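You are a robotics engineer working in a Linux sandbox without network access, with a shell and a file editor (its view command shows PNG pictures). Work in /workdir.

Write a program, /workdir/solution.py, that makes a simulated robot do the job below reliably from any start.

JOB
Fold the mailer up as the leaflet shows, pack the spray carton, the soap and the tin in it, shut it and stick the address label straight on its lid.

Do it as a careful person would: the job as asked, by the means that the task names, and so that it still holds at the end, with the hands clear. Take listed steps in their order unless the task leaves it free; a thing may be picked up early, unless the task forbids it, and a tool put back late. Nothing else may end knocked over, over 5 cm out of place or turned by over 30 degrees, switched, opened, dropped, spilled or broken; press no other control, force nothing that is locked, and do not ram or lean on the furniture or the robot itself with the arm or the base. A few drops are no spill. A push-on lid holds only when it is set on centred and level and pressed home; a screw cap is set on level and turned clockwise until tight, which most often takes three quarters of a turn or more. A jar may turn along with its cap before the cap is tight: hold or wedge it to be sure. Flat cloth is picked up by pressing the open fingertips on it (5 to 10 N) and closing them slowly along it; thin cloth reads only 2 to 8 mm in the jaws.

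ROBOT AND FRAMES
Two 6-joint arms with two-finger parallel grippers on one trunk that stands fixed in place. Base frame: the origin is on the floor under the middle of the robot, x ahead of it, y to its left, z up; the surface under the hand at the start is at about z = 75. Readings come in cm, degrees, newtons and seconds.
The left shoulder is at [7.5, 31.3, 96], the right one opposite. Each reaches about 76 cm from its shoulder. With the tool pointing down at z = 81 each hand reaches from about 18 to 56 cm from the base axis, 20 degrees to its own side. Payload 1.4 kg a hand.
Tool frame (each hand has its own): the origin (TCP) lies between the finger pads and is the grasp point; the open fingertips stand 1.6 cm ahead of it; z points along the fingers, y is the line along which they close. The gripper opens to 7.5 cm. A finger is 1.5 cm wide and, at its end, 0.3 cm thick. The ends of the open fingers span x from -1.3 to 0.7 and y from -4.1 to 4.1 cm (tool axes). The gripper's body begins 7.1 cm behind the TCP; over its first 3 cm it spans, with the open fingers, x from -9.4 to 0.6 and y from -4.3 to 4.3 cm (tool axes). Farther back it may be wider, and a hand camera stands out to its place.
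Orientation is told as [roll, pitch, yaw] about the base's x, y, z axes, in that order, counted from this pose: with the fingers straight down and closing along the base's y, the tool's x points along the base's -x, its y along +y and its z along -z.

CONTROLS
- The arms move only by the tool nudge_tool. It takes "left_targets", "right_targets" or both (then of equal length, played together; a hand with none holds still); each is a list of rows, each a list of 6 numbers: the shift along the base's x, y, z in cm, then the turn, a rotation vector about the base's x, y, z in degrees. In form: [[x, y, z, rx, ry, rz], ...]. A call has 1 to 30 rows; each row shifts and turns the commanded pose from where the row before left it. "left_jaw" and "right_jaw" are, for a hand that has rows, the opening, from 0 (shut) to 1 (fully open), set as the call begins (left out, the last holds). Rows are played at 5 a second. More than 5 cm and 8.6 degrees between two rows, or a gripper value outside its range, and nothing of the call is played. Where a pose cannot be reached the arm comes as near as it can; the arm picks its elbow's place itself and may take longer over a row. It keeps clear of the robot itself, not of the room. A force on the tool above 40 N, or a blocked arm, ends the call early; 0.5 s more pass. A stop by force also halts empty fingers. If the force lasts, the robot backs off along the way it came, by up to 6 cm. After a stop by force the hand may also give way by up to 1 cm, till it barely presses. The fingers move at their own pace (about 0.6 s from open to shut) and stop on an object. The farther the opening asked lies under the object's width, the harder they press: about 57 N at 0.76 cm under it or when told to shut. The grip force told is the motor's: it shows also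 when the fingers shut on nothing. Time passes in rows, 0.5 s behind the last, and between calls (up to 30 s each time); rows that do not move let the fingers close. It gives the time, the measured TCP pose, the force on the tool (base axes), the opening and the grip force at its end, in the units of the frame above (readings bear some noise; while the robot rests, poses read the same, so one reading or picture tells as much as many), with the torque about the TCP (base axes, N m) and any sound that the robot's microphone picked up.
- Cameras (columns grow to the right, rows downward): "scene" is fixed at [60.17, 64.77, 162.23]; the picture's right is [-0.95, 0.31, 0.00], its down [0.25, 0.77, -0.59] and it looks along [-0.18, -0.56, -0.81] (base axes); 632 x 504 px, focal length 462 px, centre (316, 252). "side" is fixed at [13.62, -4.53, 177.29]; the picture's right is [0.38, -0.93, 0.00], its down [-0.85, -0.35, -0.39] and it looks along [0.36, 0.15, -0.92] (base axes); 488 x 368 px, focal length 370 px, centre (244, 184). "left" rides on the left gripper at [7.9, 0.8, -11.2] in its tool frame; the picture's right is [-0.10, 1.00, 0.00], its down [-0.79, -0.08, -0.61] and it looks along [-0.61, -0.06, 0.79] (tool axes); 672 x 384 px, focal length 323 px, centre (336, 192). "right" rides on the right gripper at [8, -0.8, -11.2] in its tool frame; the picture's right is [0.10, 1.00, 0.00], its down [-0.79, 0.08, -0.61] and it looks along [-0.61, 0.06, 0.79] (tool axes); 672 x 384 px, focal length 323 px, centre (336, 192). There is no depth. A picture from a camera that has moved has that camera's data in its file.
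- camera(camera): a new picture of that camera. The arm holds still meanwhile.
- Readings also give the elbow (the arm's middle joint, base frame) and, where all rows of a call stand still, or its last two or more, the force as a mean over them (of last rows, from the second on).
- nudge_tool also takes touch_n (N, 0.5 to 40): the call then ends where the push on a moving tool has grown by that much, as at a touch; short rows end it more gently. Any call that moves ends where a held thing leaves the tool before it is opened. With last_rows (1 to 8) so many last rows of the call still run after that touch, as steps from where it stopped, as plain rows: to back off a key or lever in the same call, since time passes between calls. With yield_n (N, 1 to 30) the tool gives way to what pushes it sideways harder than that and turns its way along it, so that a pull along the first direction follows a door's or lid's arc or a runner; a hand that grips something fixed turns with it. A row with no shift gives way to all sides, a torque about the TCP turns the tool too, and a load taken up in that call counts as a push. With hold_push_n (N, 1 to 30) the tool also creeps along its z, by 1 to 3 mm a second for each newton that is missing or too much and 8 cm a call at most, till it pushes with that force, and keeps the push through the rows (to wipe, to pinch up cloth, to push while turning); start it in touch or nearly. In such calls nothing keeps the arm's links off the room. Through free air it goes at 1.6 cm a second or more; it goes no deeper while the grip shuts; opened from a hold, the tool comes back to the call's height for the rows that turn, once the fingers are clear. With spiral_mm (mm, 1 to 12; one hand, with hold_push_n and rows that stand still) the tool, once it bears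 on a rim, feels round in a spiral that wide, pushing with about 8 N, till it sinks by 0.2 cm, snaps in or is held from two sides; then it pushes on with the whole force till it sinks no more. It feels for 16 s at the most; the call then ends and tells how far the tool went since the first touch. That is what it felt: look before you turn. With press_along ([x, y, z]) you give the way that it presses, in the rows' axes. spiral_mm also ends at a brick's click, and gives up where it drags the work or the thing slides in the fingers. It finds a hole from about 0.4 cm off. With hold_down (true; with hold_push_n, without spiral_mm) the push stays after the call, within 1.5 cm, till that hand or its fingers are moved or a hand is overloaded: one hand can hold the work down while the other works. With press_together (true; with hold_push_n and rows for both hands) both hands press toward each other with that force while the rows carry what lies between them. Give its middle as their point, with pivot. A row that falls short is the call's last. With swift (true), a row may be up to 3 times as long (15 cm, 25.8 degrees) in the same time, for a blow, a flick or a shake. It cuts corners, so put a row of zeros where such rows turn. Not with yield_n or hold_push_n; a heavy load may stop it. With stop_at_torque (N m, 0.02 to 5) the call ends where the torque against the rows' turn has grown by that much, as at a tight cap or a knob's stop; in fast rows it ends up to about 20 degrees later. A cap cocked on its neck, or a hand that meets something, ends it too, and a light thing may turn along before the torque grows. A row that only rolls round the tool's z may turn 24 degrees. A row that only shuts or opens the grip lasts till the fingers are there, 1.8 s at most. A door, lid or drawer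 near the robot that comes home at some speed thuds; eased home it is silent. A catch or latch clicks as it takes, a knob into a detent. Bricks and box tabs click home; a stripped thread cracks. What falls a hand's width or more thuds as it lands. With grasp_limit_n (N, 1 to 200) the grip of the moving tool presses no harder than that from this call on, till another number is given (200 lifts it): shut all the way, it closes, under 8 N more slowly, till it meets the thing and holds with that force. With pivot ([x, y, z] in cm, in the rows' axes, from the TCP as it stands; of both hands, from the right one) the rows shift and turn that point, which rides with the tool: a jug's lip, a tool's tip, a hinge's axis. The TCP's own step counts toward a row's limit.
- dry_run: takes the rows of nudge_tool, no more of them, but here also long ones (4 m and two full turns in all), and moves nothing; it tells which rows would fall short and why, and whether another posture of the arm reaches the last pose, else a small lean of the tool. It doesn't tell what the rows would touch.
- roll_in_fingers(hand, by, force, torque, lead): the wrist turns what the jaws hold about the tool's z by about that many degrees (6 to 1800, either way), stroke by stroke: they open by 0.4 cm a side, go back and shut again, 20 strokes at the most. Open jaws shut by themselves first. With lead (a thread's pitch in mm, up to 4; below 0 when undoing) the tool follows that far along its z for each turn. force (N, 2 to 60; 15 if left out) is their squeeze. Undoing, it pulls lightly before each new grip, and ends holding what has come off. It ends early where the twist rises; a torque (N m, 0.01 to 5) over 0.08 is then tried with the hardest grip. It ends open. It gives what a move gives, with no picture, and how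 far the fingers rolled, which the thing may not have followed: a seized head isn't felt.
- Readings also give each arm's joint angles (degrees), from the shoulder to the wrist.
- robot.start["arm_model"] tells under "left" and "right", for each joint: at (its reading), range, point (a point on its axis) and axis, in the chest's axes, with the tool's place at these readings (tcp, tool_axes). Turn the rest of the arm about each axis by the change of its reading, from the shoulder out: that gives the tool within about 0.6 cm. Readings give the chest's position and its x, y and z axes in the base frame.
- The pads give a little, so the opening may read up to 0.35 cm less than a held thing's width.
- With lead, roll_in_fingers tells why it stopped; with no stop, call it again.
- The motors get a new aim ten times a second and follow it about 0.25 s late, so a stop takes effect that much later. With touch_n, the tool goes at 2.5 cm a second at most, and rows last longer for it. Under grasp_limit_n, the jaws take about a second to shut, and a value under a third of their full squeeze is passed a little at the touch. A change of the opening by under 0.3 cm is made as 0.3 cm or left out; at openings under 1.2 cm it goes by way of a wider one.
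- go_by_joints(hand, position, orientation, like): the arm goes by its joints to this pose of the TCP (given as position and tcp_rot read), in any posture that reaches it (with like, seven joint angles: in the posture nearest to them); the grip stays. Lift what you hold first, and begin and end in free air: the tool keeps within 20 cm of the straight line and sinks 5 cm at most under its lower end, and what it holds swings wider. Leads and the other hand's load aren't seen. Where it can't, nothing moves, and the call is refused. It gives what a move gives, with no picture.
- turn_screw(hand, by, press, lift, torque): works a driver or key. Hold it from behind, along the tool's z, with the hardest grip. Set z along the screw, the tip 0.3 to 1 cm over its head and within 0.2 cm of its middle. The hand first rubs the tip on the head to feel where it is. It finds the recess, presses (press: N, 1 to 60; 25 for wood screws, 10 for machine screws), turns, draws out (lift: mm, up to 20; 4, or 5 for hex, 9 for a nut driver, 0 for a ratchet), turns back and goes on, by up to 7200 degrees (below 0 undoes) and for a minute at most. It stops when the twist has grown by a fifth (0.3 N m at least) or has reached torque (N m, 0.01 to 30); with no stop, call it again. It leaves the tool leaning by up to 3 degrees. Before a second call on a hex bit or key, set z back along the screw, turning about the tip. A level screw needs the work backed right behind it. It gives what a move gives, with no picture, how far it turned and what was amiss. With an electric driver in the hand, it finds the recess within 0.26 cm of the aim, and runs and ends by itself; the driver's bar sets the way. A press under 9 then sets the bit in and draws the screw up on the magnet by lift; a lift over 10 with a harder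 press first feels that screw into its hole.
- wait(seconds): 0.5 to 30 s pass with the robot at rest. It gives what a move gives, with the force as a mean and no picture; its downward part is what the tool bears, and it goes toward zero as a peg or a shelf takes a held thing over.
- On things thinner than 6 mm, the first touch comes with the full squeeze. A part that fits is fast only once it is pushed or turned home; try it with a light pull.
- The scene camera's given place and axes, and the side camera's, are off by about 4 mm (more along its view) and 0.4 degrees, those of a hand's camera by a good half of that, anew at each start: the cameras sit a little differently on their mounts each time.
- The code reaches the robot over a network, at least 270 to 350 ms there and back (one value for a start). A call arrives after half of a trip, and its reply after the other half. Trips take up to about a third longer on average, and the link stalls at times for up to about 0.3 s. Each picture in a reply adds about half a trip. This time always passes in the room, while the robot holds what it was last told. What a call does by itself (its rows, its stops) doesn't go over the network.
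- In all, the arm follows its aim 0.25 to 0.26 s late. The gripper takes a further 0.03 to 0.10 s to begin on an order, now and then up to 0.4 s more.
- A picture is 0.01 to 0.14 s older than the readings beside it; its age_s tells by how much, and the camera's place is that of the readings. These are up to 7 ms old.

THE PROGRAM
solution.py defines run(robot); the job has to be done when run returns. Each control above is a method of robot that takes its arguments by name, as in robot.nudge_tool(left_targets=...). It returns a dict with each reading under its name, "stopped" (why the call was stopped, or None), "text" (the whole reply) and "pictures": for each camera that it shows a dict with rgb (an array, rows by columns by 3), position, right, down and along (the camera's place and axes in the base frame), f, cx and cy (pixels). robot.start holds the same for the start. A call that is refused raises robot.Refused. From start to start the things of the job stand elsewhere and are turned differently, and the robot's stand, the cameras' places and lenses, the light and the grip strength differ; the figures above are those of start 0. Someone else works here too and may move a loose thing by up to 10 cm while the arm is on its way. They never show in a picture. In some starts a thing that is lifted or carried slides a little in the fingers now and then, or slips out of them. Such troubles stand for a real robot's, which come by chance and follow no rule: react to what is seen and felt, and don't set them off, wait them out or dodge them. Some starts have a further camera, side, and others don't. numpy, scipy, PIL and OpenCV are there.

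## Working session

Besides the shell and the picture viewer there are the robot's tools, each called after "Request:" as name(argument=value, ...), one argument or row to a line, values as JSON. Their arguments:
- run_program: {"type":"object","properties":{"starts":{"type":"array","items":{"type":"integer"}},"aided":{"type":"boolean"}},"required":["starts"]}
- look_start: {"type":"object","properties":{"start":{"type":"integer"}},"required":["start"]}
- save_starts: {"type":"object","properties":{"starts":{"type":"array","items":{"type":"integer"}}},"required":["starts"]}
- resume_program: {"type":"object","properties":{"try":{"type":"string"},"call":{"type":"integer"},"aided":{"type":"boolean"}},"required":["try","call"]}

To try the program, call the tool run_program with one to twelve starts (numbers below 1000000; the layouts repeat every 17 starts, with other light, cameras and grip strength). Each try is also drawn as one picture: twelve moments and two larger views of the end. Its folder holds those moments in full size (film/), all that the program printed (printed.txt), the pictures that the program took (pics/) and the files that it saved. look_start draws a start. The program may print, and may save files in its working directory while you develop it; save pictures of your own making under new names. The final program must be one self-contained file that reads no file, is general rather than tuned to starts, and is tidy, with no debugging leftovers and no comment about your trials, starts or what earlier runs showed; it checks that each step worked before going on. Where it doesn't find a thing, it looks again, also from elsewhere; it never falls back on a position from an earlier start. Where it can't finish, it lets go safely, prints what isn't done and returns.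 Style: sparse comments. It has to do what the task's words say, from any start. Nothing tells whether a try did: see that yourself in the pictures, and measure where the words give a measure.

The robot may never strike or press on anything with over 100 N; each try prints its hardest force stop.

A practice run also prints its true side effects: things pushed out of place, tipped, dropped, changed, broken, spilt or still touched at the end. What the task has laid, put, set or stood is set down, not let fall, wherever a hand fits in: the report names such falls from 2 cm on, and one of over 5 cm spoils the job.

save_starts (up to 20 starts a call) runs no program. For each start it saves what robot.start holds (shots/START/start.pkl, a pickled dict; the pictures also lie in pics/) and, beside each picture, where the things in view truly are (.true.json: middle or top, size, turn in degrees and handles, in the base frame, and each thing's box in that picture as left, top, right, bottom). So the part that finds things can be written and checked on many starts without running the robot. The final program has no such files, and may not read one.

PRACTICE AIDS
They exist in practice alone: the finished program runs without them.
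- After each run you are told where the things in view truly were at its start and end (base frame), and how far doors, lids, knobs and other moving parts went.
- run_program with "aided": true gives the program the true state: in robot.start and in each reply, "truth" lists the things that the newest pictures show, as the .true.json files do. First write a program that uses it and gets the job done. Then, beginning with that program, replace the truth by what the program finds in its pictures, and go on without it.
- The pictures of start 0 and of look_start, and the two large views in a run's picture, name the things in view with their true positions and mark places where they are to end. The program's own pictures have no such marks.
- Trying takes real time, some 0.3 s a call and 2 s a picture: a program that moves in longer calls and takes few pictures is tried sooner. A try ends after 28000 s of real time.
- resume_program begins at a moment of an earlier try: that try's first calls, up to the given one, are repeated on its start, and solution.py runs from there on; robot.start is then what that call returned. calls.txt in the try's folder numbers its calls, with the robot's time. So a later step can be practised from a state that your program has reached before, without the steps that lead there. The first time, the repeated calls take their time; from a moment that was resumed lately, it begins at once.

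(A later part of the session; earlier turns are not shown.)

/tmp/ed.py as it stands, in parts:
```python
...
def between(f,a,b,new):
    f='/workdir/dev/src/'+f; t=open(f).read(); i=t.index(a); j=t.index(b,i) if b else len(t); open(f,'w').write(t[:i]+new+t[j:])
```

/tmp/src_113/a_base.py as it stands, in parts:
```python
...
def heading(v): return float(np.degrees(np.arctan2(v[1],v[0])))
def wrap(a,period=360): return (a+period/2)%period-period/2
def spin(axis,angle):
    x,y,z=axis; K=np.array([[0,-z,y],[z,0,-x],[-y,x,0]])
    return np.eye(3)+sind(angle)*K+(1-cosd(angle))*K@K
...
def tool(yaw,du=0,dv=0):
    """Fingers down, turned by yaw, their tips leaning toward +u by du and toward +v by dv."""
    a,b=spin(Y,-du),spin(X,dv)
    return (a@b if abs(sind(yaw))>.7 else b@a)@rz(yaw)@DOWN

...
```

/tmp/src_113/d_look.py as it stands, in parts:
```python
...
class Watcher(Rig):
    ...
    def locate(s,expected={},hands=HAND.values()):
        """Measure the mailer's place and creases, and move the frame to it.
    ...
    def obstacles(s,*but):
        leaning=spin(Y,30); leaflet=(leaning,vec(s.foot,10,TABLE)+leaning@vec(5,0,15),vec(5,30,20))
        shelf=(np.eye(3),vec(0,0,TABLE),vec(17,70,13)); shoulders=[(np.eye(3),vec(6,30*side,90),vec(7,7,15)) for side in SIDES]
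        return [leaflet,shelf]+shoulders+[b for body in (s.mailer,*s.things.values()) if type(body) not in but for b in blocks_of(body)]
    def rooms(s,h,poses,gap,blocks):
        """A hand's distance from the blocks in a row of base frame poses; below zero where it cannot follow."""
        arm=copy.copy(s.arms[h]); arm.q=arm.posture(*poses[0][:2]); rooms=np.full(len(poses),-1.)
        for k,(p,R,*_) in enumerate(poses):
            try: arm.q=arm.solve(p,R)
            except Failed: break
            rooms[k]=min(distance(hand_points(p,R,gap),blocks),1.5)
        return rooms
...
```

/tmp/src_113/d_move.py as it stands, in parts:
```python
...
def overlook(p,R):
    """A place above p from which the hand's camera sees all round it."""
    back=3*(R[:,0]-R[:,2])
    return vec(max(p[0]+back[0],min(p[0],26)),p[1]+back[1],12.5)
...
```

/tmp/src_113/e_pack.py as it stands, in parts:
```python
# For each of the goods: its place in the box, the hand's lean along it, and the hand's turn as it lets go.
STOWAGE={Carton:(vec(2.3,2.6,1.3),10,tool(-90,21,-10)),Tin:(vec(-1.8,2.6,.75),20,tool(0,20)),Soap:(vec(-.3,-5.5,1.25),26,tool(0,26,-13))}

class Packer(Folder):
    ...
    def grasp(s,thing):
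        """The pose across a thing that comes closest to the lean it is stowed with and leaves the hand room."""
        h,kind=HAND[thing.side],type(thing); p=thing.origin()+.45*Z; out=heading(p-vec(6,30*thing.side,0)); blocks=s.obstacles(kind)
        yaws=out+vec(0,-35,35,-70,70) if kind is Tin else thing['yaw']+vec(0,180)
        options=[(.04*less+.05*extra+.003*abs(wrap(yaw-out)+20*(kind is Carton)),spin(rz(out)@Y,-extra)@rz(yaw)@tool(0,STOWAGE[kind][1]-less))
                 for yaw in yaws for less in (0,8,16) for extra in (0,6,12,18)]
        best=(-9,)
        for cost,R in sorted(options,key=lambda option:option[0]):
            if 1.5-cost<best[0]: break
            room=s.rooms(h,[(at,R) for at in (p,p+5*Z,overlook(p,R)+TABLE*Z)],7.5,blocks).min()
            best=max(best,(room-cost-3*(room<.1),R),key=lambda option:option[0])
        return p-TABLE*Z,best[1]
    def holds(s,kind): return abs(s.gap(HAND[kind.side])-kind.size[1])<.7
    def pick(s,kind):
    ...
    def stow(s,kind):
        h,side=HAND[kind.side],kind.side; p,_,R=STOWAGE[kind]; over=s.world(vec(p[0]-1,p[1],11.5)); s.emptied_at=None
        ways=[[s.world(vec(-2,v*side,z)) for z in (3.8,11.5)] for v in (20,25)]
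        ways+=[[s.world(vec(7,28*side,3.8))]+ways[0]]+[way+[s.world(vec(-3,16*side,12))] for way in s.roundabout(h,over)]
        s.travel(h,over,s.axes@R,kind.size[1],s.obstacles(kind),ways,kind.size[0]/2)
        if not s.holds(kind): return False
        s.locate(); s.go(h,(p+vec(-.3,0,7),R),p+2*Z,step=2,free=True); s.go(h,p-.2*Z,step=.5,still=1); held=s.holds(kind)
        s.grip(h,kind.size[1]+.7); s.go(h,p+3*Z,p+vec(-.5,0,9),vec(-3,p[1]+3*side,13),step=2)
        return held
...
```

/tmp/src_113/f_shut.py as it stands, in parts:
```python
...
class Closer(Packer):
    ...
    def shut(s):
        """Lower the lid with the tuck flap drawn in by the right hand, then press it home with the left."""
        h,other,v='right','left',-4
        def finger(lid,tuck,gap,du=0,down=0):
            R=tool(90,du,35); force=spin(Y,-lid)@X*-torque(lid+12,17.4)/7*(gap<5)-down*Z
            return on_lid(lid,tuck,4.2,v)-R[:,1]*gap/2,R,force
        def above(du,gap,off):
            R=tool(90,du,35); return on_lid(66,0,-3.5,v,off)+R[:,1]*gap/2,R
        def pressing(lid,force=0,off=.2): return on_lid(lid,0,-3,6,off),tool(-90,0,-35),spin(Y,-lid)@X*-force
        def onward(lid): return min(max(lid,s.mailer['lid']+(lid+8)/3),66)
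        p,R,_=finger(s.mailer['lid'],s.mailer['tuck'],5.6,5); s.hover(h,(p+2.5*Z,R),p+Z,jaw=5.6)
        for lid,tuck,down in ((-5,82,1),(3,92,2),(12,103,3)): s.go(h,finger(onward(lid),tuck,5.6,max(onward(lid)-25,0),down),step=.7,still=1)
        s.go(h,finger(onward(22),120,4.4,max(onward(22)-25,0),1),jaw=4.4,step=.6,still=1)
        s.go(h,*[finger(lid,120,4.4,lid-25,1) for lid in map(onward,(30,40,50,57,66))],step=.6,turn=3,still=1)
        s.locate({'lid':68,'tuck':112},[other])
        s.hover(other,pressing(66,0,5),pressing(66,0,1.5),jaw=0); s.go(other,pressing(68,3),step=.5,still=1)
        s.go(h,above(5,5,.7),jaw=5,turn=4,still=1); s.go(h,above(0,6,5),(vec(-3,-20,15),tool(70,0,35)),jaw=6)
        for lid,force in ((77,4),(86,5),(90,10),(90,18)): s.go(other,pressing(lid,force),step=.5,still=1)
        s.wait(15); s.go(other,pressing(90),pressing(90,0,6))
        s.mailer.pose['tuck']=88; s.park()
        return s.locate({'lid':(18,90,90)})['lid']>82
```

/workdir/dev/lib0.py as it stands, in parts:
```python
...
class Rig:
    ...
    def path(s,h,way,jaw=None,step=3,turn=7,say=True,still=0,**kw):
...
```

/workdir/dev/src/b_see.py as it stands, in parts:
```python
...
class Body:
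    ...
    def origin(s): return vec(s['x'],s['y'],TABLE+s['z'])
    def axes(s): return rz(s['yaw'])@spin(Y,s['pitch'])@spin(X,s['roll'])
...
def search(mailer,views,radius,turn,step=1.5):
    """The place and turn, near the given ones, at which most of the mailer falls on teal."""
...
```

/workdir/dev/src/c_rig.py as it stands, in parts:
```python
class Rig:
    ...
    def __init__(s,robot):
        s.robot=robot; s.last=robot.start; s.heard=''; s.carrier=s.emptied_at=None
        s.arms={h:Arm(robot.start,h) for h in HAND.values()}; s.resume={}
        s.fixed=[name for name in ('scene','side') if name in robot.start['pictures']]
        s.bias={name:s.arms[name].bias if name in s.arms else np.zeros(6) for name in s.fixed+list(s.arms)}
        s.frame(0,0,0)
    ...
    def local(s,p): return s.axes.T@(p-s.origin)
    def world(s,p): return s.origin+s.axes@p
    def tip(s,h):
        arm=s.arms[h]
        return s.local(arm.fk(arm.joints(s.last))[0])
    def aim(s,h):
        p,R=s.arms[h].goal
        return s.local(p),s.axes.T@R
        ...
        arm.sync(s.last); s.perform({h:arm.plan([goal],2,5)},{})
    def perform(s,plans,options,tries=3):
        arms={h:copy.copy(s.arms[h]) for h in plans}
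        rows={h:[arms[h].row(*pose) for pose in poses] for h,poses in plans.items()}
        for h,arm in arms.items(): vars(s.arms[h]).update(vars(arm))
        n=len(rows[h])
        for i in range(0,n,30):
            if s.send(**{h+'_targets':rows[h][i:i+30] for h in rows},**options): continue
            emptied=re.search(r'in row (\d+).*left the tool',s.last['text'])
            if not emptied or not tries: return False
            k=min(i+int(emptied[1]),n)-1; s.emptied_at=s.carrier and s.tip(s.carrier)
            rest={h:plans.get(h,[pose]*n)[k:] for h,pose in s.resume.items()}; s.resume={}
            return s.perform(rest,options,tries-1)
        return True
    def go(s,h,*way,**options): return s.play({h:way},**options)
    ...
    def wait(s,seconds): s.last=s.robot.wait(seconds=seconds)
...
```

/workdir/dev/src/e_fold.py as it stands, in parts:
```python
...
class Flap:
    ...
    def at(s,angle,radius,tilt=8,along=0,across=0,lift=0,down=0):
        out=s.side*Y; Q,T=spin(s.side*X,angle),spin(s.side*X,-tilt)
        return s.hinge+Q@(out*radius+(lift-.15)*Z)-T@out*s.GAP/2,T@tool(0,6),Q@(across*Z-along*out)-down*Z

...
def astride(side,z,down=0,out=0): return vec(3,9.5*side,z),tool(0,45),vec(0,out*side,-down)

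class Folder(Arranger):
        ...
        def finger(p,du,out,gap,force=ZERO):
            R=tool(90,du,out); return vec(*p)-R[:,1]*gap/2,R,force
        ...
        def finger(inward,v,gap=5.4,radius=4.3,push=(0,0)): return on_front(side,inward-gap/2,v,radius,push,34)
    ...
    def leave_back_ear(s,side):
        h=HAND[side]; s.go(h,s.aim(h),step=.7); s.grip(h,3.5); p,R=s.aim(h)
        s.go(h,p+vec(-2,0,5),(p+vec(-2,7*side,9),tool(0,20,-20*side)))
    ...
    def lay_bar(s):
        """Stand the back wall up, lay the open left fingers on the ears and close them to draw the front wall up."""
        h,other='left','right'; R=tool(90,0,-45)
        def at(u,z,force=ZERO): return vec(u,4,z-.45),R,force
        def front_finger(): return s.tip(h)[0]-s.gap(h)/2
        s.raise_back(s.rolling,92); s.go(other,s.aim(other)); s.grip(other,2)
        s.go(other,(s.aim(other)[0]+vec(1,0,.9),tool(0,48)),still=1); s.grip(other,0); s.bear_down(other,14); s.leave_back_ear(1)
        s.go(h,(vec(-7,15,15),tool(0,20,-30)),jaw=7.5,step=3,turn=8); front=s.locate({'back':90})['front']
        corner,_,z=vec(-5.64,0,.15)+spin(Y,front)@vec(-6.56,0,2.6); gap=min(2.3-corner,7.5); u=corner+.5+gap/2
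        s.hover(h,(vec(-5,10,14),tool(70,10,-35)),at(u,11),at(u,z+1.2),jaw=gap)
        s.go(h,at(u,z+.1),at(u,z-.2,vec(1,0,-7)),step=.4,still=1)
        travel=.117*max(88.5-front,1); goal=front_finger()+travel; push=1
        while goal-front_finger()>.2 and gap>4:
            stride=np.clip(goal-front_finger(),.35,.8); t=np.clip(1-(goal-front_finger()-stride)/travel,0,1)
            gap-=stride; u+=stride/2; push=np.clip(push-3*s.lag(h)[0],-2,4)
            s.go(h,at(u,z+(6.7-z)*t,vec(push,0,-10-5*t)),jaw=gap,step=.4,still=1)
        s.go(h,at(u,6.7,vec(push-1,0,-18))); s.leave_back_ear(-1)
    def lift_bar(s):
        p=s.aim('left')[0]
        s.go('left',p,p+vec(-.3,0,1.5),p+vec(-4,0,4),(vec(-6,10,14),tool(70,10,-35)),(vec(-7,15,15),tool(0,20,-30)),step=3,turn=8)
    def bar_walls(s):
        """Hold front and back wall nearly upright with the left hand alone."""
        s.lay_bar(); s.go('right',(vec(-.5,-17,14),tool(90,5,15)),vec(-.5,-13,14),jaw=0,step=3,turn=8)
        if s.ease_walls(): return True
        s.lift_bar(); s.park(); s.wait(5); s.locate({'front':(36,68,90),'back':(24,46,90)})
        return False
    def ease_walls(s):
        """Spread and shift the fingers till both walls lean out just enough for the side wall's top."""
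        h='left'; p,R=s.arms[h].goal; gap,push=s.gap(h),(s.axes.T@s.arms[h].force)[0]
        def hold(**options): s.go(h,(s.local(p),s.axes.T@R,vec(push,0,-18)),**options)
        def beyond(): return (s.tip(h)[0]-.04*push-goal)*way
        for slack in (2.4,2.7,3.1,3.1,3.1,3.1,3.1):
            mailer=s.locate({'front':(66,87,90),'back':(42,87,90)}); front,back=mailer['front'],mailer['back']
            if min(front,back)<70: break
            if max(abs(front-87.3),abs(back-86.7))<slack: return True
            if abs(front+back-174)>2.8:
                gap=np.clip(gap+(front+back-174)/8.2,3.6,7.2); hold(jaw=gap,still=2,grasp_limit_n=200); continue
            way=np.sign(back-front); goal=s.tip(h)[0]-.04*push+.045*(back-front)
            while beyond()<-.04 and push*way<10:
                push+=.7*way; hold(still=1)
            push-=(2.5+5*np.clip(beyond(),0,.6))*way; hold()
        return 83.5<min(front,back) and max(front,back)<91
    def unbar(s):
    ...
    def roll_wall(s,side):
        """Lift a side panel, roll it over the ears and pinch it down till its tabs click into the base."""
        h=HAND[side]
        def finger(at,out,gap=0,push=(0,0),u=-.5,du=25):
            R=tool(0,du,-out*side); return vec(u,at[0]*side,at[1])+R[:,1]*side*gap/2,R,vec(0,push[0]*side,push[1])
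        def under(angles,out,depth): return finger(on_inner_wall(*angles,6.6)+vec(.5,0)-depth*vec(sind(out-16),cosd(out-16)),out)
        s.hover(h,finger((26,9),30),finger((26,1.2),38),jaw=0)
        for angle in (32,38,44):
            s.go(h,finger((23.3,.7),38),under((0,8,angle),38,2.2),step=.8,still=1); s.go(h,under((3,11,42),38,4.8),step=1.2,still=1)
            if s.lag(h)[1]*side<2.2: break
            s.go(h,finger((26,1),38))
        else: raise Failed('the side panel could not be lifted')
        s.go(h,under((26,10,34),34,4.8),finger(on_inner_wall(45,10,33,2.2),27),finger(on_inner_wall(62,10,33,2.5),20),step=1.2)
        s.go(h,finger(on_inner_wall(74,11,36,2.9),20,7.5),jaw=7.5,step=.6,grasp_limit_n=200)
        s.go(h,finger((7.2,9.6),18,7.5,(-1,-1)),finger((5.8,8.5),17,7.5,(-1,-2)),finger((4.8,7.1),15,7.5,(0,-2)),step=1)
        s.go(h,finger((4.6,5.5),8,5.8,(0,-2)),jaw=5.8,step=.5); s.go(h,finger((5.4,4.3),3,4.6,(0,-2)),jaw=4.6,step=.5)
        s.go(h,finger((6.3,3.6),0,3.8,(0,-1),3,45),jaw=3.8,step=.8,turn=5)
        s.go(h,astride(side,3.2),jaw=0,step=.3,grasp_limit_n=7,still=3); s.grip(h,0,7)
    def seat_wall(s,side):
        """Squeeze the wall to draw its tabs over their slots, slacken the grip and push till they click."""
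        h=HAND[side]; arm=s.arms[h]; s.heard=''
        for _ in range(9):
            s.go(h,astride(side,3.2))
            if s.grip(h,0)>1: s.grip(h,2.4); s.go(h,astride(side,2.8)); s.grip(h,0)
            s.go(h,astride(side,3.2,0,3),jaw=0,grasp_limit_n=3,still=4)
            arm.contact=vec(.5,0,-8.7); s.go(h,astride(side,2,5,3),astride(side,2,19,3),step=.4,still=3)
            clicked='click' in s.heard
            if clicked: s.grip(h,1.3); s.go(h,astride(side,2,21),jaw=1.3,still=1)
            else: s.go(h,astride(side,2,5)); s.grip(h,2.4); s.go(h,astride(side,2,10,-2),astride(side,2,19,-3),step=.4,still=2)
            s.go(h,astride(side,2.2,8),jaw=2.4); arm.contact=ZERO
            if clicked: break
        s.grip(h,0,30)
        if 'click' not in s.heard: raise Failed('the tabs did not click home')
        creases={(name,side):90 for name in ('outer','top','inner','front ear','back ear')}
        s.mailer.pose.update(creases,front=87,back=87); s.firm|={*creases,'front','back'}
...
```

```bash
cd /workdir; rm -rf /tmp/src_119; cp -r dev/src /tmp/src_119; cat > /tmp/e1.py <<'E'
import sys; sys.path.insert(0,'/tmp'); from ed import *
sub('c_rig.py',"""            emptied=re.search(r'in row (\\d+).*left the tool',s.last['text'])
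            if not emptied or not tries: return False
            k=min(i+int(emptied[1]),n)-1; s.emptied_at=s.carrier and s.tip(s.carrier)
""","""            stop=re.search(r'in row (\\d+) \\((left|right) hand\\): the (held thing|force)',s.last['text'])
            if not stop or not tries or stop[3]=='force' and s.resume[stop[2]][2][2]>-5: return False
            k=min(i+int(stop[1]),n)-1; s.emptied_at=s.carrier and s.tip(s.carrier)
""")
sub('c_rig.py',"""    def perform(s,plans,options,tries=3):
""","""    def perform(s,plans,options,tries=3):
        \"\"\"Play poses, and go on after a stop that only tells of an emptied hand or of a jolt to one that bears down.\"\"\"
""")
sub('c_rig.py',"s.carrier=s.emptied_at=None","s.carrier=s.emptied_at=s.bar=None")
sub('e_fold.py',"s.go(h,at(u,6.7,vec(push-1,0,-18))); s.leave_back_ear(-1)",
 "s.go(h,at(u,6.7,vec(push-1,0,-18))); s.bar=*s.arms[h].goal,push-1; s.leave_back_ear(-1); s.hold_bar(-max(push,0))")
between('e_fold.py',"    def lift_bar(s):","    def bar_walls(s):",'''    def hold_bar(s,more=0,**options):
        p,R,push=s.bar; s.bar=p,R,push+more
        s.go('left',(s.local(p),s.axes.T@R,vec(push+more,0,-18)),**options)
    def bar_place(s): return s.world(s.tip('left'))[0]-.04*s.bar[2]
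    def shift_bar(s,goal):
        """Push the barring hand to a place, then leave it to the joints' friction."""
        way=np.sign(goal-s.bar_place())
        while (goal-s.bar_place())*way>.04 and s.bar[2]*way<10: s.hold_bar(.7*way,still=1)
        s.hold_bar(-(2.5+5*np.clip((s.bar_place()-goal)*way,0,.6))*way)
    def right_bar(s):
        """Bring back the barred walls if they have toppled."""
        if s.bar and abs(drift:=s.bar_place()-s.barred)>.9: s.shift_bar(s.barred+.4*np.sign(drift))
    def lift_bar(s):
        p=s.aim('left')[0]; s.bar=None
        s.go('left',p,p+vec(-.3,0,1.5),p+vec(-4,0,4),(vec(-6,10,14),tool(70,10,-35)),(vec(-7,15,15),tool(0,20,-30)),step=3,turn=8)
''')
between('e_fold.py',"        h='left'; p,R=s.arms[h].goal; gap,push","        return 83.5<",'''        gap=s.gap('left')
        for slack in (2.4,2.7,3.1,3.1,3.1,3.1,3.1):
            mailer=s.locate({'front':(66,87,90),'back':(42,87,90)}); front,back=mailer['front'],mailer['back']
            if min(front,back)<70: break
            if max(abs(front-87.3),abs(back-86.7))<slack: return True
            if abs(front+back-174)>2.8:
                gap=np.clip(gap+(front+back-174)/8.2,3.6,7.2); s.hold_bar(jaw=gap,still=2,grasp_limit_n=200)
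            else: s.shift_bar(s.bar_place()+.045*(back-front))
''')
sub('e_fold.py',"        if s.ease_walls(): return True\n","        if s.ease_walls(): s.barred=s.bar_place(); return True\n")
sub('e_fold.py',"""jaw=7.5,step=.6,grasp_limit_n=200)
        s.go(h,finger((7.2""","""jaw=7.5,step=.6,grasp_limit_n=200); s.right_bar()
        s.go(h,finger((7.2""")
sub('e_fold.py',"""        for _ in range(9):
            s.go(h,astride(side,3.2))
""","""        for _ in range(9):
            s.right_bar(); s.go(h,astride(side,3.2))
""")
sub('e_pack.py',"""# For each of the goods: its place in the box, the hand's lean along it, and the hand's turn as it lets go.
STOWAGE={Carton:(vec(2.3,2.6,1.3),10,tool(-90,21,-10)),Tin:(vec(-1.8,2.6,.75),20,tool(0,20)),Soap:(vec(-.3,-5.5,1.25),26,tool(0,26,-13))}
""","""# For each of the goods: where the hand lets go of it, how it is turned then, its lean along the thing, and how far behind the middle it grips.
STOWAGE={Carton:(vec(2.3,2.3,1.3),tool(-90,21,-10),10,0),Soap:(vec(-1.3,-5.35,1.25),tool(0,26,-13),26,.8),Tin:(vec(-1.8,2.6,.75),tool(0,20),20,0)}
""")
between('e_pack.py',"        h,kind=HAND[thing.side]","    def holds",'''        h,kind=HAND[thing.side],type(thing); out=heading(thing.origin()-vec(6,30*thing.side,0)); blocks=s.obstacles(kind)
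        yaws=out+vec(0,-35,35,-70,70) if kind is Tin else thing['yaw']+vec(0,180); lean,behind=STOWAGE[kind][2:]
        options=[(.04*less+.05*extra+.003*abs(wrap(yaw-out)+20*(kind is Carton)),thing.origin()+rz(yaw)@vec(-behind,0,.45),spin(rz(out)@Y,-extra)@rz(yaw)@tool(0,lean-less))
                 for yaw in yaws for less in (0,8,16) for extra in (0,6,12,18)]
        best=(-9,)
        for cost,p,R in sorted(options,key=lambda option:option[0]):
            if 1.5-cost<best[0]: break
            room=s.rooms(h,[(at,R) for at in (p,p+5*Z,overlook(p,R)+TABLE*Z)],7.5,blocks).min()
            best=max(best,(room-cost-3*(room<.1),p-TABLE*Z,R),key=lambda option:option[0])
        return best[1:]
''')
sub('e_pack.py',"p,_,R=STOWAGE[kind];","p,R=STOWAGE[kind][:2];")
sub('e_pack.py',"ways,kind.size[0]/2)","ways,kind.size[0]/2+STOWAGE[kind][3])")
sub('f_shut.py',"""        s.wait(15); s.go(other,pressing(90),pressing(90,0,6))
""","""        for _ in range(6):
            was=s.tip(other)[2]; s.wait(15)
            if was-s.tip(other)[2]<.05: break
        s.go(other,pressing(90),pressing(90,0,6))
""")
E
python3 /tmp/e1.py; grep -n "STOWAGE" dev/src/*.py | cut -c1-140; cat /tmp/t11.py | head -60
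```

```text
dev/src/e_pack.py:2:STOWAGE={Carton:(vec(2.3,2.3,1.3),tool(-90,21,-10),10,0),Soap:(vec(-1.3,-5.35,1.25),tool(0,26,-13),26,.8),Tin:(vec(-1.8,
dev/src/e_pack.py:9:        yaws=out+vec(0,-35,35,-70,70) if kind is Tin else thing['yaw']+vec(0,180); lean,behind=STOWAGE[kind][2:]
dev/src/e_pack.py:24:        h,side=HAND[kind.side],kind.side; p,R=STOWAGE[kind][:2]; over=s.world(vec(p[0]-1,p[1],11.5)); s.emptied_at=None
dev/src/e_pack.py:27:        s.travel(h,over,s.axes@R,kind.size[1],s.obstacles(kind),ways,kind.size[0]/2+STOWAGE[kind][3])
dev/src/e_pack.py:36:        for packed in set(GOODS)-set(s.things): area&=~Plan.around(s.world(STOWAGE[packed][0]),packed.size[0]/3+1)
import sys; sys.path.insert(0,'/workdir/dev')
from dry2 import *
for x,y,y1 in ((30,8,16),(33,3,3),(35.5,3,10),(36.5,12,18),(33,12,12)):
    g=fake(3,(x,y)); g.creasing=(x,y); g.rolling=(41.5,y1); g.packing=(41.5,min(y1,10)); WORST.clear(); L=flat_steps(g)
    r=attempt(g,L[3:8]); g.lift_bar(); g.let_go(); g.mailer.pose.update(front=80,back=46); r2=attempt(g,L[6:14]+L[17:21])
    print(x,y,y1,r,r2,WORST)
```

Request:
run_program(
  starts=[193,194,196,199,200,202,203,205,192,197,198,191],
  aided=true,
)

```text
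start 193: the program ran to its end; ended at 1036 s after 580 calls; force stops 0; side effects: none; picture: runs/120_start193/film.png
truly, at the start (base frame, cm): mailer middle [27.8, 7.2, 75.1], turned -88.0 degrees; spray carton middle [53.5, 29.5, 75.9], turned 62.0 degrees; mailer inside top [28.2, 7.2, 75.3], turned -88.0 degrees; soap middle [31.9, -28.6, 75.8], turned 1.0 degrees; tin middle [49.7, 40.5, 75.8], turned 170.0 degrees; address label middle [43.6, -26.1, 82.5], turned -72.0 degrees; mailer left outer wall middle [27.4, 20.5, 75.1], turned to -0.0 degrees (shut 90.0, open 0.0); mailer left back ear middle [36.4, 19.4, 75.1], turned to 0.0 degrees (shut 90.0, open 0.0); mailer right outer wall middle [28.1, -6.1, 75.1], turned to -0.0 degrees (shut 90.0, open 0.0); mailer right wall top middle [28.2, -9.9, 75.1], turned to 0.0 degrees (shut 90.0, open 0.0); mailer left wall top middle [27.3, 24.3, 75.1], turned to 0.0 degrees (shut 90.0, open 0.0); mailer back wall middle [36.9, 7.4, 75.1], turned to -0.0 degrees (shut 90.0, open 0.0); mailer right inner wall middle [28.3, -13.6, 75.1], turned to 0.0 degrees (shut 90.0, open 0.0); mailer left front ear middle [18.5, 18.9, 75.1], turned to -0.0 degrees (shut 90.0, open 0.0); mailer right front ear middle [19.1, -5.1, 75.1], turned to -0.0 degrees (shut 90.0, open 0.0); mailer left inner wall middle [27.2, 28.0, 75.1], turned to 0.0 degrees (shut 90.0, open 0.0)
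truly, at the end (base frame, cm): address label middle [41.1, -1.1, 82.0], turned -89.0 degrees; mailer right wall top middle [41.1, -8.6, 82.1], turned to 88.9 degrees (shut 90.0, open 0.0); mailer left wall top middle [41.1, 10.4, 82.1], turned to 87.3 degrees (shut 90.0, open 0.0); mailer right front ear middle [38.0, -8.6, 78.5], turned to 89.5 degrees (shut 90.0, open 0.0); label feeder middle [47.7, -24.7, 78.7], turned -72.0 degrees; mailer right outer wall middle [41.1, -8.9, 78.6], turned to 89.6 degrees (shut 90.0, open 0.0); mailer left outer wall middle [41.1, 10.8, 78.6], turned to 89.6 degrees (shut 90.0, open 0.0); mailer right lid wing middle [41.3, -7.8, 79.3], turned to 89.2 degrees (shut 90.0, open 0.0); mailer right inner wall middle [41.1, -8.2, 78.7], turned to 90.5 degrees (shut 90.0, open 0.0); mailer left lid wing middle [41.3, 9.6, 79.3], turned to 89.2 degrees (shut 90.0, open 0.0); mailer left inner wall middle [41.1, 10.0, 78.7], turned to 92.1 degrees (shut 90.0, open 0.0); mailer lid middle [41.1, 0.9, 81.8], turned to 91.4 degrees (shut 90.0, open 0.0); mailer front wall middle [35.4, 0.9, 78.6], turned to 89.3 degrees (shut 90.0, open 0.0); mailer tuck flap middle [35.7, 0.9, 78.5], turned to 88.2 degrees (shut 90.0, open 0.0); mailer back wall middle [46.7, 0.9, 78.6], turned to 91.0 degrees (shut 90.0, open 0.0); mailer leaflet middle [74.3, 9.2, 88.3], turned -89.0 degrees
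truly, parts that move: mailer left outer wall turns from 90 (shut) to 0 (open) degrees: -0 at the start, -0 to 90.4 on the way, 89.6 at the end; mailer left back ear turns from 90 (shut) to 0 (open) degrees: 0 at the start, -0.1 to 172 on the way, 89.6 at the end; mailer right outer wall turns from 90 (shut) to 0 (open) degrees: -0 at the start, -0 to 90.4 on the way, 89.6 at the end; mailer right wall top turns from 90 (shut) to 0 (open) degrees: 0 at the start, 0 to 91.4 on the way, 88.9 at the end; mailer left wall top turns from 90 (shut) to 0 (open) degrees: 0 at the start, -0.1 to 93.9 on the way, 87.3 at the end; mailer back wall turns from 90 (shut) to 0 (open) degrees: -0 at the start, -0.1 to 92.4 on the way, 91 at the end; mailer right inner wall turns from 90 (shut) to 0 (open) degrees: 0 at the start, 0 to 110.8 on the way, 90.5 at the end; mailer left front ear turns from 90 (shut) to 0 (open) degrees: -0 at the start, -2.8 to 172 on the way, 89.6 at the end

start 194: the program ran to its end; ended at 985 s after 529 calls; force stops 0; side effects: none; picture: runs/120_start194/film.png
truly, at the start (base frame, cm): mailer middle [36.8, 10.4, 75.1], turned -85.0 degrees; spray carton middle [45.6, 42.2, 75.9], turned -72.0 degrees; mailer inside top [37.2, 10.5, 75.3], turned -85.0 degrees; soap middle [35.1, -20.7, 75.8], turned -83.0 degrees; tin middle [59.7, 29.3, 75.8], turned 119.0 degrees; address label middle [44.9, -27.3, 82.5], turned -75.0 degrees; mailer right front ear middle [28.9, -2.3, 75.1], turned to -0.0 degrees (shut 90.0, open 0.0); mailer right wall top middle [38.3, -6.6, 75.1], turned to 0.0 degrees (shut 90.0, open 0.0); mailer right outer wall middle [37.9, -2.8, 75.1], turned to -0.0 degrees (shut 90.0, open 0.0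); mailer right inner wall middle [38.6, -10.3, 75.1], turned to 0.0 degrees (shut 90.0, open 0.0); mailer front wall middle [27.8, 9.7, 75.1], turned to -0.0 degrees (shut 90.0, open 0.0); mailer right back ear middle [46.8, -0.8, 75.1], turned to 0.0 degrees (shut 90.0, open 0.0); mailer left inner wall middle [35.0, 31.2, 75.1], turned to 0.0 degrees (shut 90.0, open 0.0); mailer left wall top middle [35.4, 27.5, 75.1], turned to 0.0 degrees (shut 90.0, open 0.0); mailer back wall middle [45.9, 11.2, 75.1], turned to -0.0 degrees (shut 90.0, open 0.0); label feeder middle [49.0, -26.2, 78.7], turned -75.0 degrees
truly, at the end (base frame, cm): mailer middle [40.2, 0.3, 75.1], turned -90.0 degrees; spray carton middle [42.4, 2.8, 76.2], turned -91.0 degrees; soap middle [38.7, -5.5, 76.1], turned 179.0 degrees; tin middle [38.4, 3.3, 76.1], turned 119.0 degrees; address label middle [40.1, -1.4, 82.0], turned -91.0 degrees; mailer right wall top middle [40.2, -9.3, 82.1], turned to 88.7 degrees (shut 90.0, open 0.0); mailer left wall top middle [40.1, 9.8, 82.1], turned to 87.9 degrees (shut 90.0, open 0.0); mailer right front ear middle [37.1, -9.3, 78.5], turned to 89.5 degrees (shut 90.0, open 0.0); mailer left front ear middle [36.9, 9.7, 78.5], turned to 89.5 degrees (shut 90.0, open 0.0); mailer right outer wall middle [40.2, -9.6, 78.6], turned to 89.6 degrees (shut 90.0, open 0.0); mailer left outer wall middle [40.1, 10.1, 78.6], turned to 89.6 degrees (shut 90.0, open 0.0); mailer right lid wing middle [40.4, -8.5, 79.3], turned to 89.2 degrees (shut 90.0, open 0.0); mailer left lid wing middle [40.2, 9.0, 79.3], turned to 89.2 degrees (shut 90.0, open 0.0); mailer right inner wall middle [40.2, -8.9, 78.7], turned to 90.7 degrees (shut 90.0, open 0.0);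 mailer left inner wall middle [40.1, 9.4, 78.7], turned to 91.5 degrees (shut 90.0, open 0.0); mailer right back ear middle [43.3, -9.2, 78.4], turned to 89.5 degrees (shut 90.0, open 0.0)
truly, parts that move: mailer right front ear turns from 90 (shut) to 0 (open) degrees: -0 at the start, -1.7 to 172 on the way, 89.5 at the end; mailer right wall top turns from 90 (shut) to 0 (open) degrees: 0 at the start, 0 to 98.7 on the way, 88.7 at the end; mailer right outer wall turns from 90 (shut) to 0 (open) degrees: -0 at the start, -0 to 90.5 on the way, 89.6 at the end; mailer right inner wall turns from 90 (shut) to 0 (open) degrees: 0 at the start, 0 to 107.4 on the way, 90.7 at the end; mailer front wall turns from 90 (shut) to 0 (open) degrees: -0 at the start, -0 to 134.9 on the way, 89.4 at the end; mailer right back ear turns from 90 (shut) to 0 (open) degrees: 0 at the start, 0 to 172 on the way, 89.5 at the end; mailer left inner wall turns from 90 (shut) to 0 (open) degrees: 0 at the start, 0 to 109.9 on the way, 91.5 at the end; mailer left wall top turns from 90 (shut) to 0 (open) degrees: 0 at the start, 0 to 96.3 on the way, 87.9 at the end

start 196: the program ran to its end; ended at 1070 s after 579 calls; force stops 1, the hardest at 40 N; side effects: none; picture: runs/120_start196/film.png
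truly, at the start (base frame, cm): mailer middle [29.5, 7.9, 75.1], turned -80.0 degrees; spray carton middle [58.8, 37.4, 75.9], turned 84.0 degrees; mailer inside top [29.9, 8.0, 75.3], turned -80.0 degrees; soap middle [49.3, -11.7, 75.8], turned -1.0 degrees; tin middle [39.8, 35.5, 75.8], turned -80.0 degrees; address label middle [39.6, -25.0, 82.5], turned -122.0 degrees; mailer right front ear middle [22.7, -5.4, 75.1], turned to -0.0 degrees (shut 90.0, open 0.0); mailer right outer wall middle [31.8, -5.2, 75.1], turned to -0.0 degrees (shut 90.0, open 0.0); mailer right wall top middle [32.4, -8.9, 75.1], turned to 0.0 degrees (shut 90.0, open 0.0); mailer right inner wall middle [33.0, -12.6, 75.1], turned to 0.0 degrees (shut 90.0, open 0.0); mailer front wall middle [20.6, 6.4, 75.1], turned to 0.0 degrees (shut 90.0, open 0.0); mailer right back ear middle [40.4, -2.4, 75.1], turned to 0.0 degrees (shut 90.0, open 0.0); mailer back wall middle [38.5, 9.5, 75.1], turned to -0.0 degrees (shut 90.0, open 0.0); mailer right lid wing middle [49.2, -0.2, 75.1], turned to 0.0 degrees (shut 90.0, open 0.0); mailer left front ear middle [18.7, 18.3, 75.1], turned to -0.0 degrees (shut 90.0, open 0.0); label feeder middle [43.2, -27.3, 78.7], turned -122.0 degrees
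truly, at the end (base frame, cm): address label middle [39.7, -0.9, 82.0], turned -91.0 degrees; mailer right wall top middle [39.9, -8.9, 82.1], turned to 87.9 degrees (shut 90.0, open 0.0); mailer left wall top middle [40.2, 10.2, 82.1], turned to 88.4 degrees (shut 90.0, open 0.0); label feeder middle [43.2, -27.3, 78.7], turned -122.0 degrees; mailer right front ear middle [36.7, -8.8, 78.5], turned to 89.5 degrees (shut 90.0, open 0.0); mailer right outer wall middle [39.9, -9.2, 78.6], turned to 89.6 degrees (shut 90.0, open 0.0); mailer left outer wall middle [40.2, 10.5, 78.6], turned to 89.6 degrees (shut 90.0, open 0.0); mailer right lid wing middle [40.1, -8.1, 79.3], turned to 89.2 degrees (shut 90.0, open 0.0); mailer right inner wall middle [39.9, -8.5, 78.7], turned to 91.5 degrees (shut 90.0, open 0.0); mailer left lid wing middle [40.4, 9.4, 79.3], turned to 89.7 degrees (shut 90.0, open 0.0); mailer left inner wall middle [40.2, 9.8, 78.7], turned to 91.0 degrees (shut 90.0, open 0.0); mailer lid middle [40.1, 0.6, 81.8], turned to 91.4 degrees (shut 90.0, open 0.0); mailer front wall middle [34.4, 0.7, 78.6], turned to 89.4 degrees (shut 90.0, open 0.0); mailer tuck flap middle [34.7, 0.7, 78.5], turned to 88.2 degrees (shut 90.0, open 0.0); mailer back wall middle [45.7, 0.5, 78.6], turned to 91.0 degrees (shut 90.0, open 0.0); mailer leaflet middle [74.8, 13.2, 88.3], turned -90.0 degrees
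truly, parts that move: mailer right front ear turns from 90 (shut) to 0 (open) degrees: -0 at the start, -3.2 to 172 on the way, 89.5 at the end; mailer right outer wall turns from 90 (shut) to 0 (open) degrees: -0 at the start, -0 to 90.4 on the way, 89.6 at the end; mailer right wall top turns from 90 (shut) to 0 (open) degrees: 0 at the start, 0 to 97.8 on the way, 87.9 at the end; mailer right inner wall turns from 90 (shut) to 0 (open) degrees: 0 at the start, 0 to 108.2 on the way, 91.5 at the end; mailer front wall turns from 90 (shut) to 0 (open) degrees: 0 at the start, 0 to 136.3 on the way, 89.4 at the end; mailer right back ear turns from 90 (shut) to 0 (open) degrees: 0 at the start, -0.1 to 172 on the way, 89.5 at the end; mailer back wall turns from 90 (shut) to 0 (open) degrees: -0 at the start, -0.1 to 92.4 on the way, 91 at the end; mailer right lid wing turns from 90 (shut) to 0 (open) degrees: 0 at the start, 0 to 164.5 on the way, 89.2 at the end

start 199: the program ran to its end; ended at 982 s after 571 calls; force stops 1, the hardest at 40 N; side effects: none; picture: runs/120_start199/film.png
truly, at the start (base frame, cm): mailer middle [28.2, 0.6, 75.1], turned -75.0 degrees; spray carton middle [36.5, 25.9, 75.9], turned -23.0 degrees; mailer inside top [28.6, 0.7, 75.3], turned -75.0 degrees; soap middle [49.7, -15.4, 75.8], turned 119.0 degrees; tin middle [35.9, 42.2, 75.8], turned 61.0 degrees; address label middle [35.2, -30.3, 82.5], turned -102.0 degrees; mailer right outer wall middle [31.6, -12.3, 75.1], turned to -0.0 degrees (shut 90.0, open 0.0); mailer left back ear middle [33.7, 14.5, 75.1], turned to 0.0 degrees (shut 90.0, open 0.0); mailer right wall top middle [32.6, -15.9, 75.1], turned to 0.0 degrees (shut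 90.0, open 0.0); mailer left outer wall middle [24.8, 13.4, 75.1], turned to -0.0 degrees (shut 90.0, open 0.0); mailer left wall top middle [23.8, 17.1, 75.1], turned to 0.0 degrees (shut 90.0, open 0.0); mailer right inner wall middle [33.5, -19.5, 75.1], turned to 0.0 degrees (shut 90.0, open 0.0); mailer right front ear middle [22.6, -13.3, 75.1], turned to -0.0 degrees (shut 90.0, open 0.0); mailer right back ear middle [39.9, -8.7, 75.1], turned to 0.0 degrees (shut 90.0, open 0.0); mailer left inner wall middle [22.8, 20.7, 75.1], turned to 0.0 degrees (shut 90.0, open 0.0); mailer left lid wing middle [42.7, 16.1, 75.1], turned to 0.0 degrees (shut 90.0, open 0.0)
truly, at the end (base frame, cm): address label middle [40.5, -1.0, 82.0], turned -89.0 degrees; mailer left wall top middle [40.2, 10.5, 82.1], turned to 88.8 degrees (shut 90.0, open 0.0); mailer right wall top middle [40.7, -8.6, 82.1], turned to 87.1 degrees (shut 90.0, open 0.0); label feeder middle [39.4, -31.1, 78.7], turned -102.0 degrees; mailer right front ear middle [37.6, -8.7, 78.5], turned to 89.5 degrees (shut 90.0, open 0.0); mailer left outer wall middle [40.2, 10.8, 78.6], turned to 89.6 degrees (shut 90.0, open 0.0); mailer right outer wall middle [40.8, -8.9, 78.6], turned to 89.6 degrees (shut 90.0, open 0.0); mailer left lid wing middle [40.4, 9.7, 79.3], turned to 89.2 degrees (shut 90.0, open 0.0); mailer right lid wing middle [40.9, -7.8, 79.3], turned to 89.2 degrees (shut 90.0, open 0.0); mailer left inner wall middle [40.2, 10.1, 78.7], turned to 90.6 degrees (shut 90.0, open 0.0); mailer right inner wall middle [40.7, -8.2, 78.7], turned to 92.3 degrees (shut 90.0, open 0.0); mailer lid middle [40.5, 0.9, 81.8], turned to 91.5 degrees (shut 90.0, open 0.0); mailer front wall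 middle [34.8, 0.8, 78.6], turned to 89.4 degrees (shut 90.0, open 0.0); mailer tuck flap middle [35.1, 0.8, 78.5], turned to 88.1 degrees (shut 90.0, open 0.0); mailer back wall middle [46.1, 1.1, 78.6], turned to 90.9 degrees (shut 90.0, open 0.0); mailer leaflet middle [69.2, 4.0, 88.3], turned -91.0 degrees
truly, parts that move: mailer right outer wall turns from 90 (shut) to 0 (open) degrees: -0 at the start, -0 to 90.4 on the way, 89.6 at the end; mailer left back ear turns from 90 (shut) to 0 (open) degrees: 0 at the start, -0.1 to 172 on the way, 89.5 at the end; mailer right wall top turns from 90 (shut) to 0 (open) degrees: 0 at the start, 0 to 89.1 on the way, 87.1 at the end; mailer left outer wall turns from 90 (shut) to 0 (open) degrees: -0 at the start, -0 to 90.7 on the way, 89.6 at the end; mailer left wall top turns from 90 (shut) to 0 (open) degrees: 0 at the start, 0 to 97.9 on the way, 88.8 at the end; mailer right inner wall turns from 90 (shut) to 0 (open) degrees: 0 at the start, 0 to 109.9 on the way, 92.3 at the end; mailer right front ear turns from 90 (shut) to 0 (open) degrees: -0 at the start, -1.9 to 172 on the way, 89.5 at the end; mailer right back ear turns from 90 (shut) to 0 (open) degrees: 0 at the start, -0.1 to 172 on the way, 89.5 at the end

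start 200: the program ran to its end; ended at 980 s after 537 calls; force stops 0; side effects: none; picture: runs/120_start200/film.png
truly, at the start (base frame, cm): mailer middle [43.5, -3.3, 75.1], turned -96.0 degrees; spray carton middle [43.5, 29.9, 75.9], turned -137.0 degrees; mailer inside top [43.9, -3.3, 75.3], turned -96.0 degrees; soap middle [67.0, -25.2, 75.8], turned 6.0 degrees; tin middle [62.4, 20.8, 75.8], turned 147.0 degrees; address label middle [61.2, -37.2, 82.5], turned -86.0 degrees; mailer left front ear middle [35.7, 9.5, 75.1], turned to -0.0 degrees (shut 90.0, open 0.0); mailer front wall middle [34.4, -2.4, 75.1], turned to 0.0 degrees (shut 90.0, open 0.0); mailer left outer wall middle [44.8, 10.0, 75.1], turned to -0.0 degrees (shut 90.0, open 0.0); mailer left wall top middle [45.1, 13.7, 75.1], turned to 0.0 degrees (shut 90.0, open 0.0); mailer left inner wall middle [45.5, 17.4, 75.1], turned to 0.0 degrees (shut 90.0, open 0.0); mailer right front ear middle [33.4, -14.4, 75.1], turned to -0.0 degrees (shut 90.0, open 0.0); mailer left back ear middle [53.6, 7.8, 75.1], turned to 0.0 degrees (shut 90.0, open 0.0); mailer right outer wall middle [42.2, -16.5, 75.1], turned to -0.0 degrees (shut 90.0, open 0.0); mailer back wall middle [52.6, -4.2, 75.1], turned to -0.0 degrees (shut 90.0, open 0.0); mailer right inner wall middle [41.5, -24.0, 75.1], turned to 0.0 degrees (shut 90.0, open 0.0)
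truly, at the end (base frame, cm): mailer middle [41.4, 1.2, 75.1], turned -88.0 degrees; spray carton middle [43.9, 3.9, 76.2], turned 93.0 degrees; soap middle [41.5, -4.6, 76.1], turned 4.0 degrees; tin middle [39.8, 4.0, 76.1], turned 154.0 degrees; address label middle [41.2, -0.8, 82.0], turned -90.0 degrees; mailer left wall top middle [41.1, 10.7, 82.1], turned to 88.5 degrees (shut 90.0, open 0.0); mailer right wall top middle [41.7, -8.3, 82.1], turned to 87.3 degrees (shut 90.0, open 0.0); mailer left front ear middle [37.9, 10.6, 78.5], turned to 89.5 degrees (shut 90.0, open 0.0); mailer left outer wall middle [41.1, 11.1, 78.6], turned to 89.6 degrees (shut 90.0, open 0.0); mailer right front ear middle [38.6, -8.4, 78.5], turned to 89.5 degrees (shut 90.0, open 0.0); mailer left lid wing middle [41.3, 10.0, 79.3], turned to 89.2 degrees (shut 90.0, open 0.0); mailer left inner wall middle [41.1, 10.3, 78.7], turned to 90.9 degrees (shut 90.0, open 0.0); mailer right outer wall middle [41.7, -8.6, 78.6], turned to 89.6 degrees (shut 90.0, open 0.0); mailer right lid wing middle [41.9, -7.5, 79.3], turned to 89.2 degrees (shut 90.0, open 0.0); mailer right inner wall middle [41.7, -7.9, 78.7], turned to 92.1 degrees (shut 90.0, open 0.0); mailer left back ear middle [44.2, 10.8, 78.4], turned to 89.5 degrees (shut 90.0, open 0.0)
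truly, parts that move: mailer left front ear turns from 90 (shut) to 0 (open) degrees: -0 at the start, -0.1 to 172 on the way, 89.5 at the end; mailer front wall turns from 90 (shut) to 0 (open) degrees: 0 at the start, 0 to 133.7 on the way, 89.4 at the end; mailer left outer wall turns from 90 (shut) to 0 (open) degrees: -0 at the start, -0 to 90.7 on the way, 89.6 at the end; mailer left wall top turns from 90 (shut) to 0 (open) degrees: 0 at the start, 0 to 97.7 on the way, 88.5 at the end; mailer left inner wall turns from 90 (shut) to 0 (open) degrees: 0 at the start, 0 to 107 on the way, 90.9 at the end; mailer right front ear turns from 90 (shut) to 0 (open) degrees: -0 at the start, -1.6 to 172 on the way, 89.5 at the end; mailer left back ear turns from 90 (shut) to 0 (open) degrees: 0 at the start, 0 to 172 on the way, 89.5 at the end; mailer right outer wall turns from 90 (shut) to 0 (open) degrees: -0 at the start, -0.1 to 90.8 on the way, 89.6 at the end

start 202: the program ran to its end; ended at 962 s after 532 calls; force stops 0; side effects: none; picture: runs/120_start202/film.png
truly, at the start (base frame, cm): mailer middle [40.2, -4.7, 75.1], turned -125.0 degrees; spray carton middle [35.8, 39.7, 75.9], turned 16.0 degrees; mailer inside top [40.6, -4.9, 75.3], turned -125.0 degrees; soap middle [38.8, -31.3, 75.8], turned -96.0 degrees; tin middle [61.6, 20.6, 75.8], turned -180.0 degrees; address label middle [63.5, -32.9, 82.5], turned -96.0 degrees; mailer right outer wall middle [32.7, -15.6, 75.1], turned to -0.0 degrees (shut 90.0, open 0.0); mailer right wall top middle [30.5, -18.7, 75.1], turned to 0.0 degrees (shut 90.0, open 0.0); mailer right front ear middle [26.0, -9.5, 75.1], turned to -0.0 degrees (shut 90.0, open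 0.0); mailer right inner wall middle [28.4, -21.8, 75.1], turned to 0.0 degrees (shut 90.0, open 0.0); mailer right back ear middle [40.8, -19.7, 75.1], turned to 0.0 degrees (shut 90.0, open 0.0); mailer front wall middle [32.8, 0.5, 75.1], turned to 0.0 degrees (shut 90.0, open 0.0); mailer back wall middle [47.7, -9.9, 75.1], turned to -0.0 degrees (shut 90.0, open 0.0); mailer right lid wing middle [48.7, -24.2, 75.1], turned to 0.0 degrees (shut 90.0, open 0.0); mailer lid middle [55.1, -15.0, 75.1], turned to -0.0 degrees (shut 90.0, open 0.0); mailer left front ear middle [39.7, 10.3, 75.1], turned to -0.0 degrees (shut 90.0, open 0.0)
truly, at the end (base frame, cm): mailer middle [40.2, -0.2, 75.1], turned -90.0 degrees; spray carton middle [42.5, 2.0, 76.2], turned -91.0 degrees; mailer inside top [40.6, -0.3, 75.3], turned -90.0 degrees; soap middle [39.6, -6.0, 76.1], turned 180.0 degrees; tin middle [38.3, 2.4, 76.1], turned -172.0 degrees; address label middle [40.3, -2.0, 82.0], turned -91.0 degrees; mailer right wall top middle [40.1, -9.8, 82.1], turned to 88.1 degrees (shut 90.0, open 0.0); mailer left wall top middle [40.2, 9.3, 82.1], turned to 87.5 degrees (shut 90.0, open 0.0); mailer right front ear middle [37.0, -9.8, 78.5], turned to 89.5 degrees (shut 90.0, open 0.0); mailer right outer wall middle [40.1, -10.1, 78.6], turned to 89.6 degrees (shut 90.0, open 0.0); mailer right lid wing middle [40.3, -9.0, 79.3], turned to 89.2 degrees (shut 90.0, open 0.0); mailer left front ear middle [37.0, 9.3, 78.5], turned to 89.5 degrees (shut 90.0, open 0.0); mailer right inner wall middle [40.1, -9.4, 78.7], turned to 91.3 degrees (shut 90.0, open 0.0); mailer left outer wall middle [40.2, 9.6, 78.6], turned to 89.6 degrees (shut 90.0, open 0.0); mailer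 left lid wing middle [40.3, 8.5, 79.3], turned to 89.2 degrees (shut 90.0, open 0.0); mailer left inner wall middle [40.2, 8.9, 78.7], turned to 91.9 degrees (shut 90.0, open 0.0)
truly, parts that move: mailer right outer wall turns from 90 (shut) to 0 (open) degrees: -0 at the start, -0.1 to 90.8 on the way, 89.6 at the end; mailer right wall top turns from 90 (shut) to 0 (open) degrees: 0 at the start, 0 to 90.5 on the way, 88.1 at the end; mailer right front ear turns from 90 (shut) to 0 (open) degrees: -0 at the start, -1.9 to 172 on the way, 89.5 at the end; mailer right inner wall turns from 90 (shut) to 0 (open) degrees: 0 at the start, 0 to 111.4 on the way, 91.3 at the end; mailer right back ear turns from 90 (shut) to 0 (open) degrees: 0 at the start, 0 to 172 on the way, 89.5 at the end; mailer front wall turns from 90 (shut) to 0 (open) degrees: 0 at the start, 0 to 135 on the way, 89.3 at the end; mailer back wall turns from 90 (shut) to 0 (open) degrees: -0 at the start, -0 to 92.4 on the way, 91 at the end; mailer right lid wing turns from 90 (shut) to 0 (open) degrees: 0 at the start, 0 to 165.3 on the way, 89.2 at the end

start 203: the program ran to its end; ended at 965 s after 518 calls; force stops 0; side effects: none; picture: runs/120_start203/film.png
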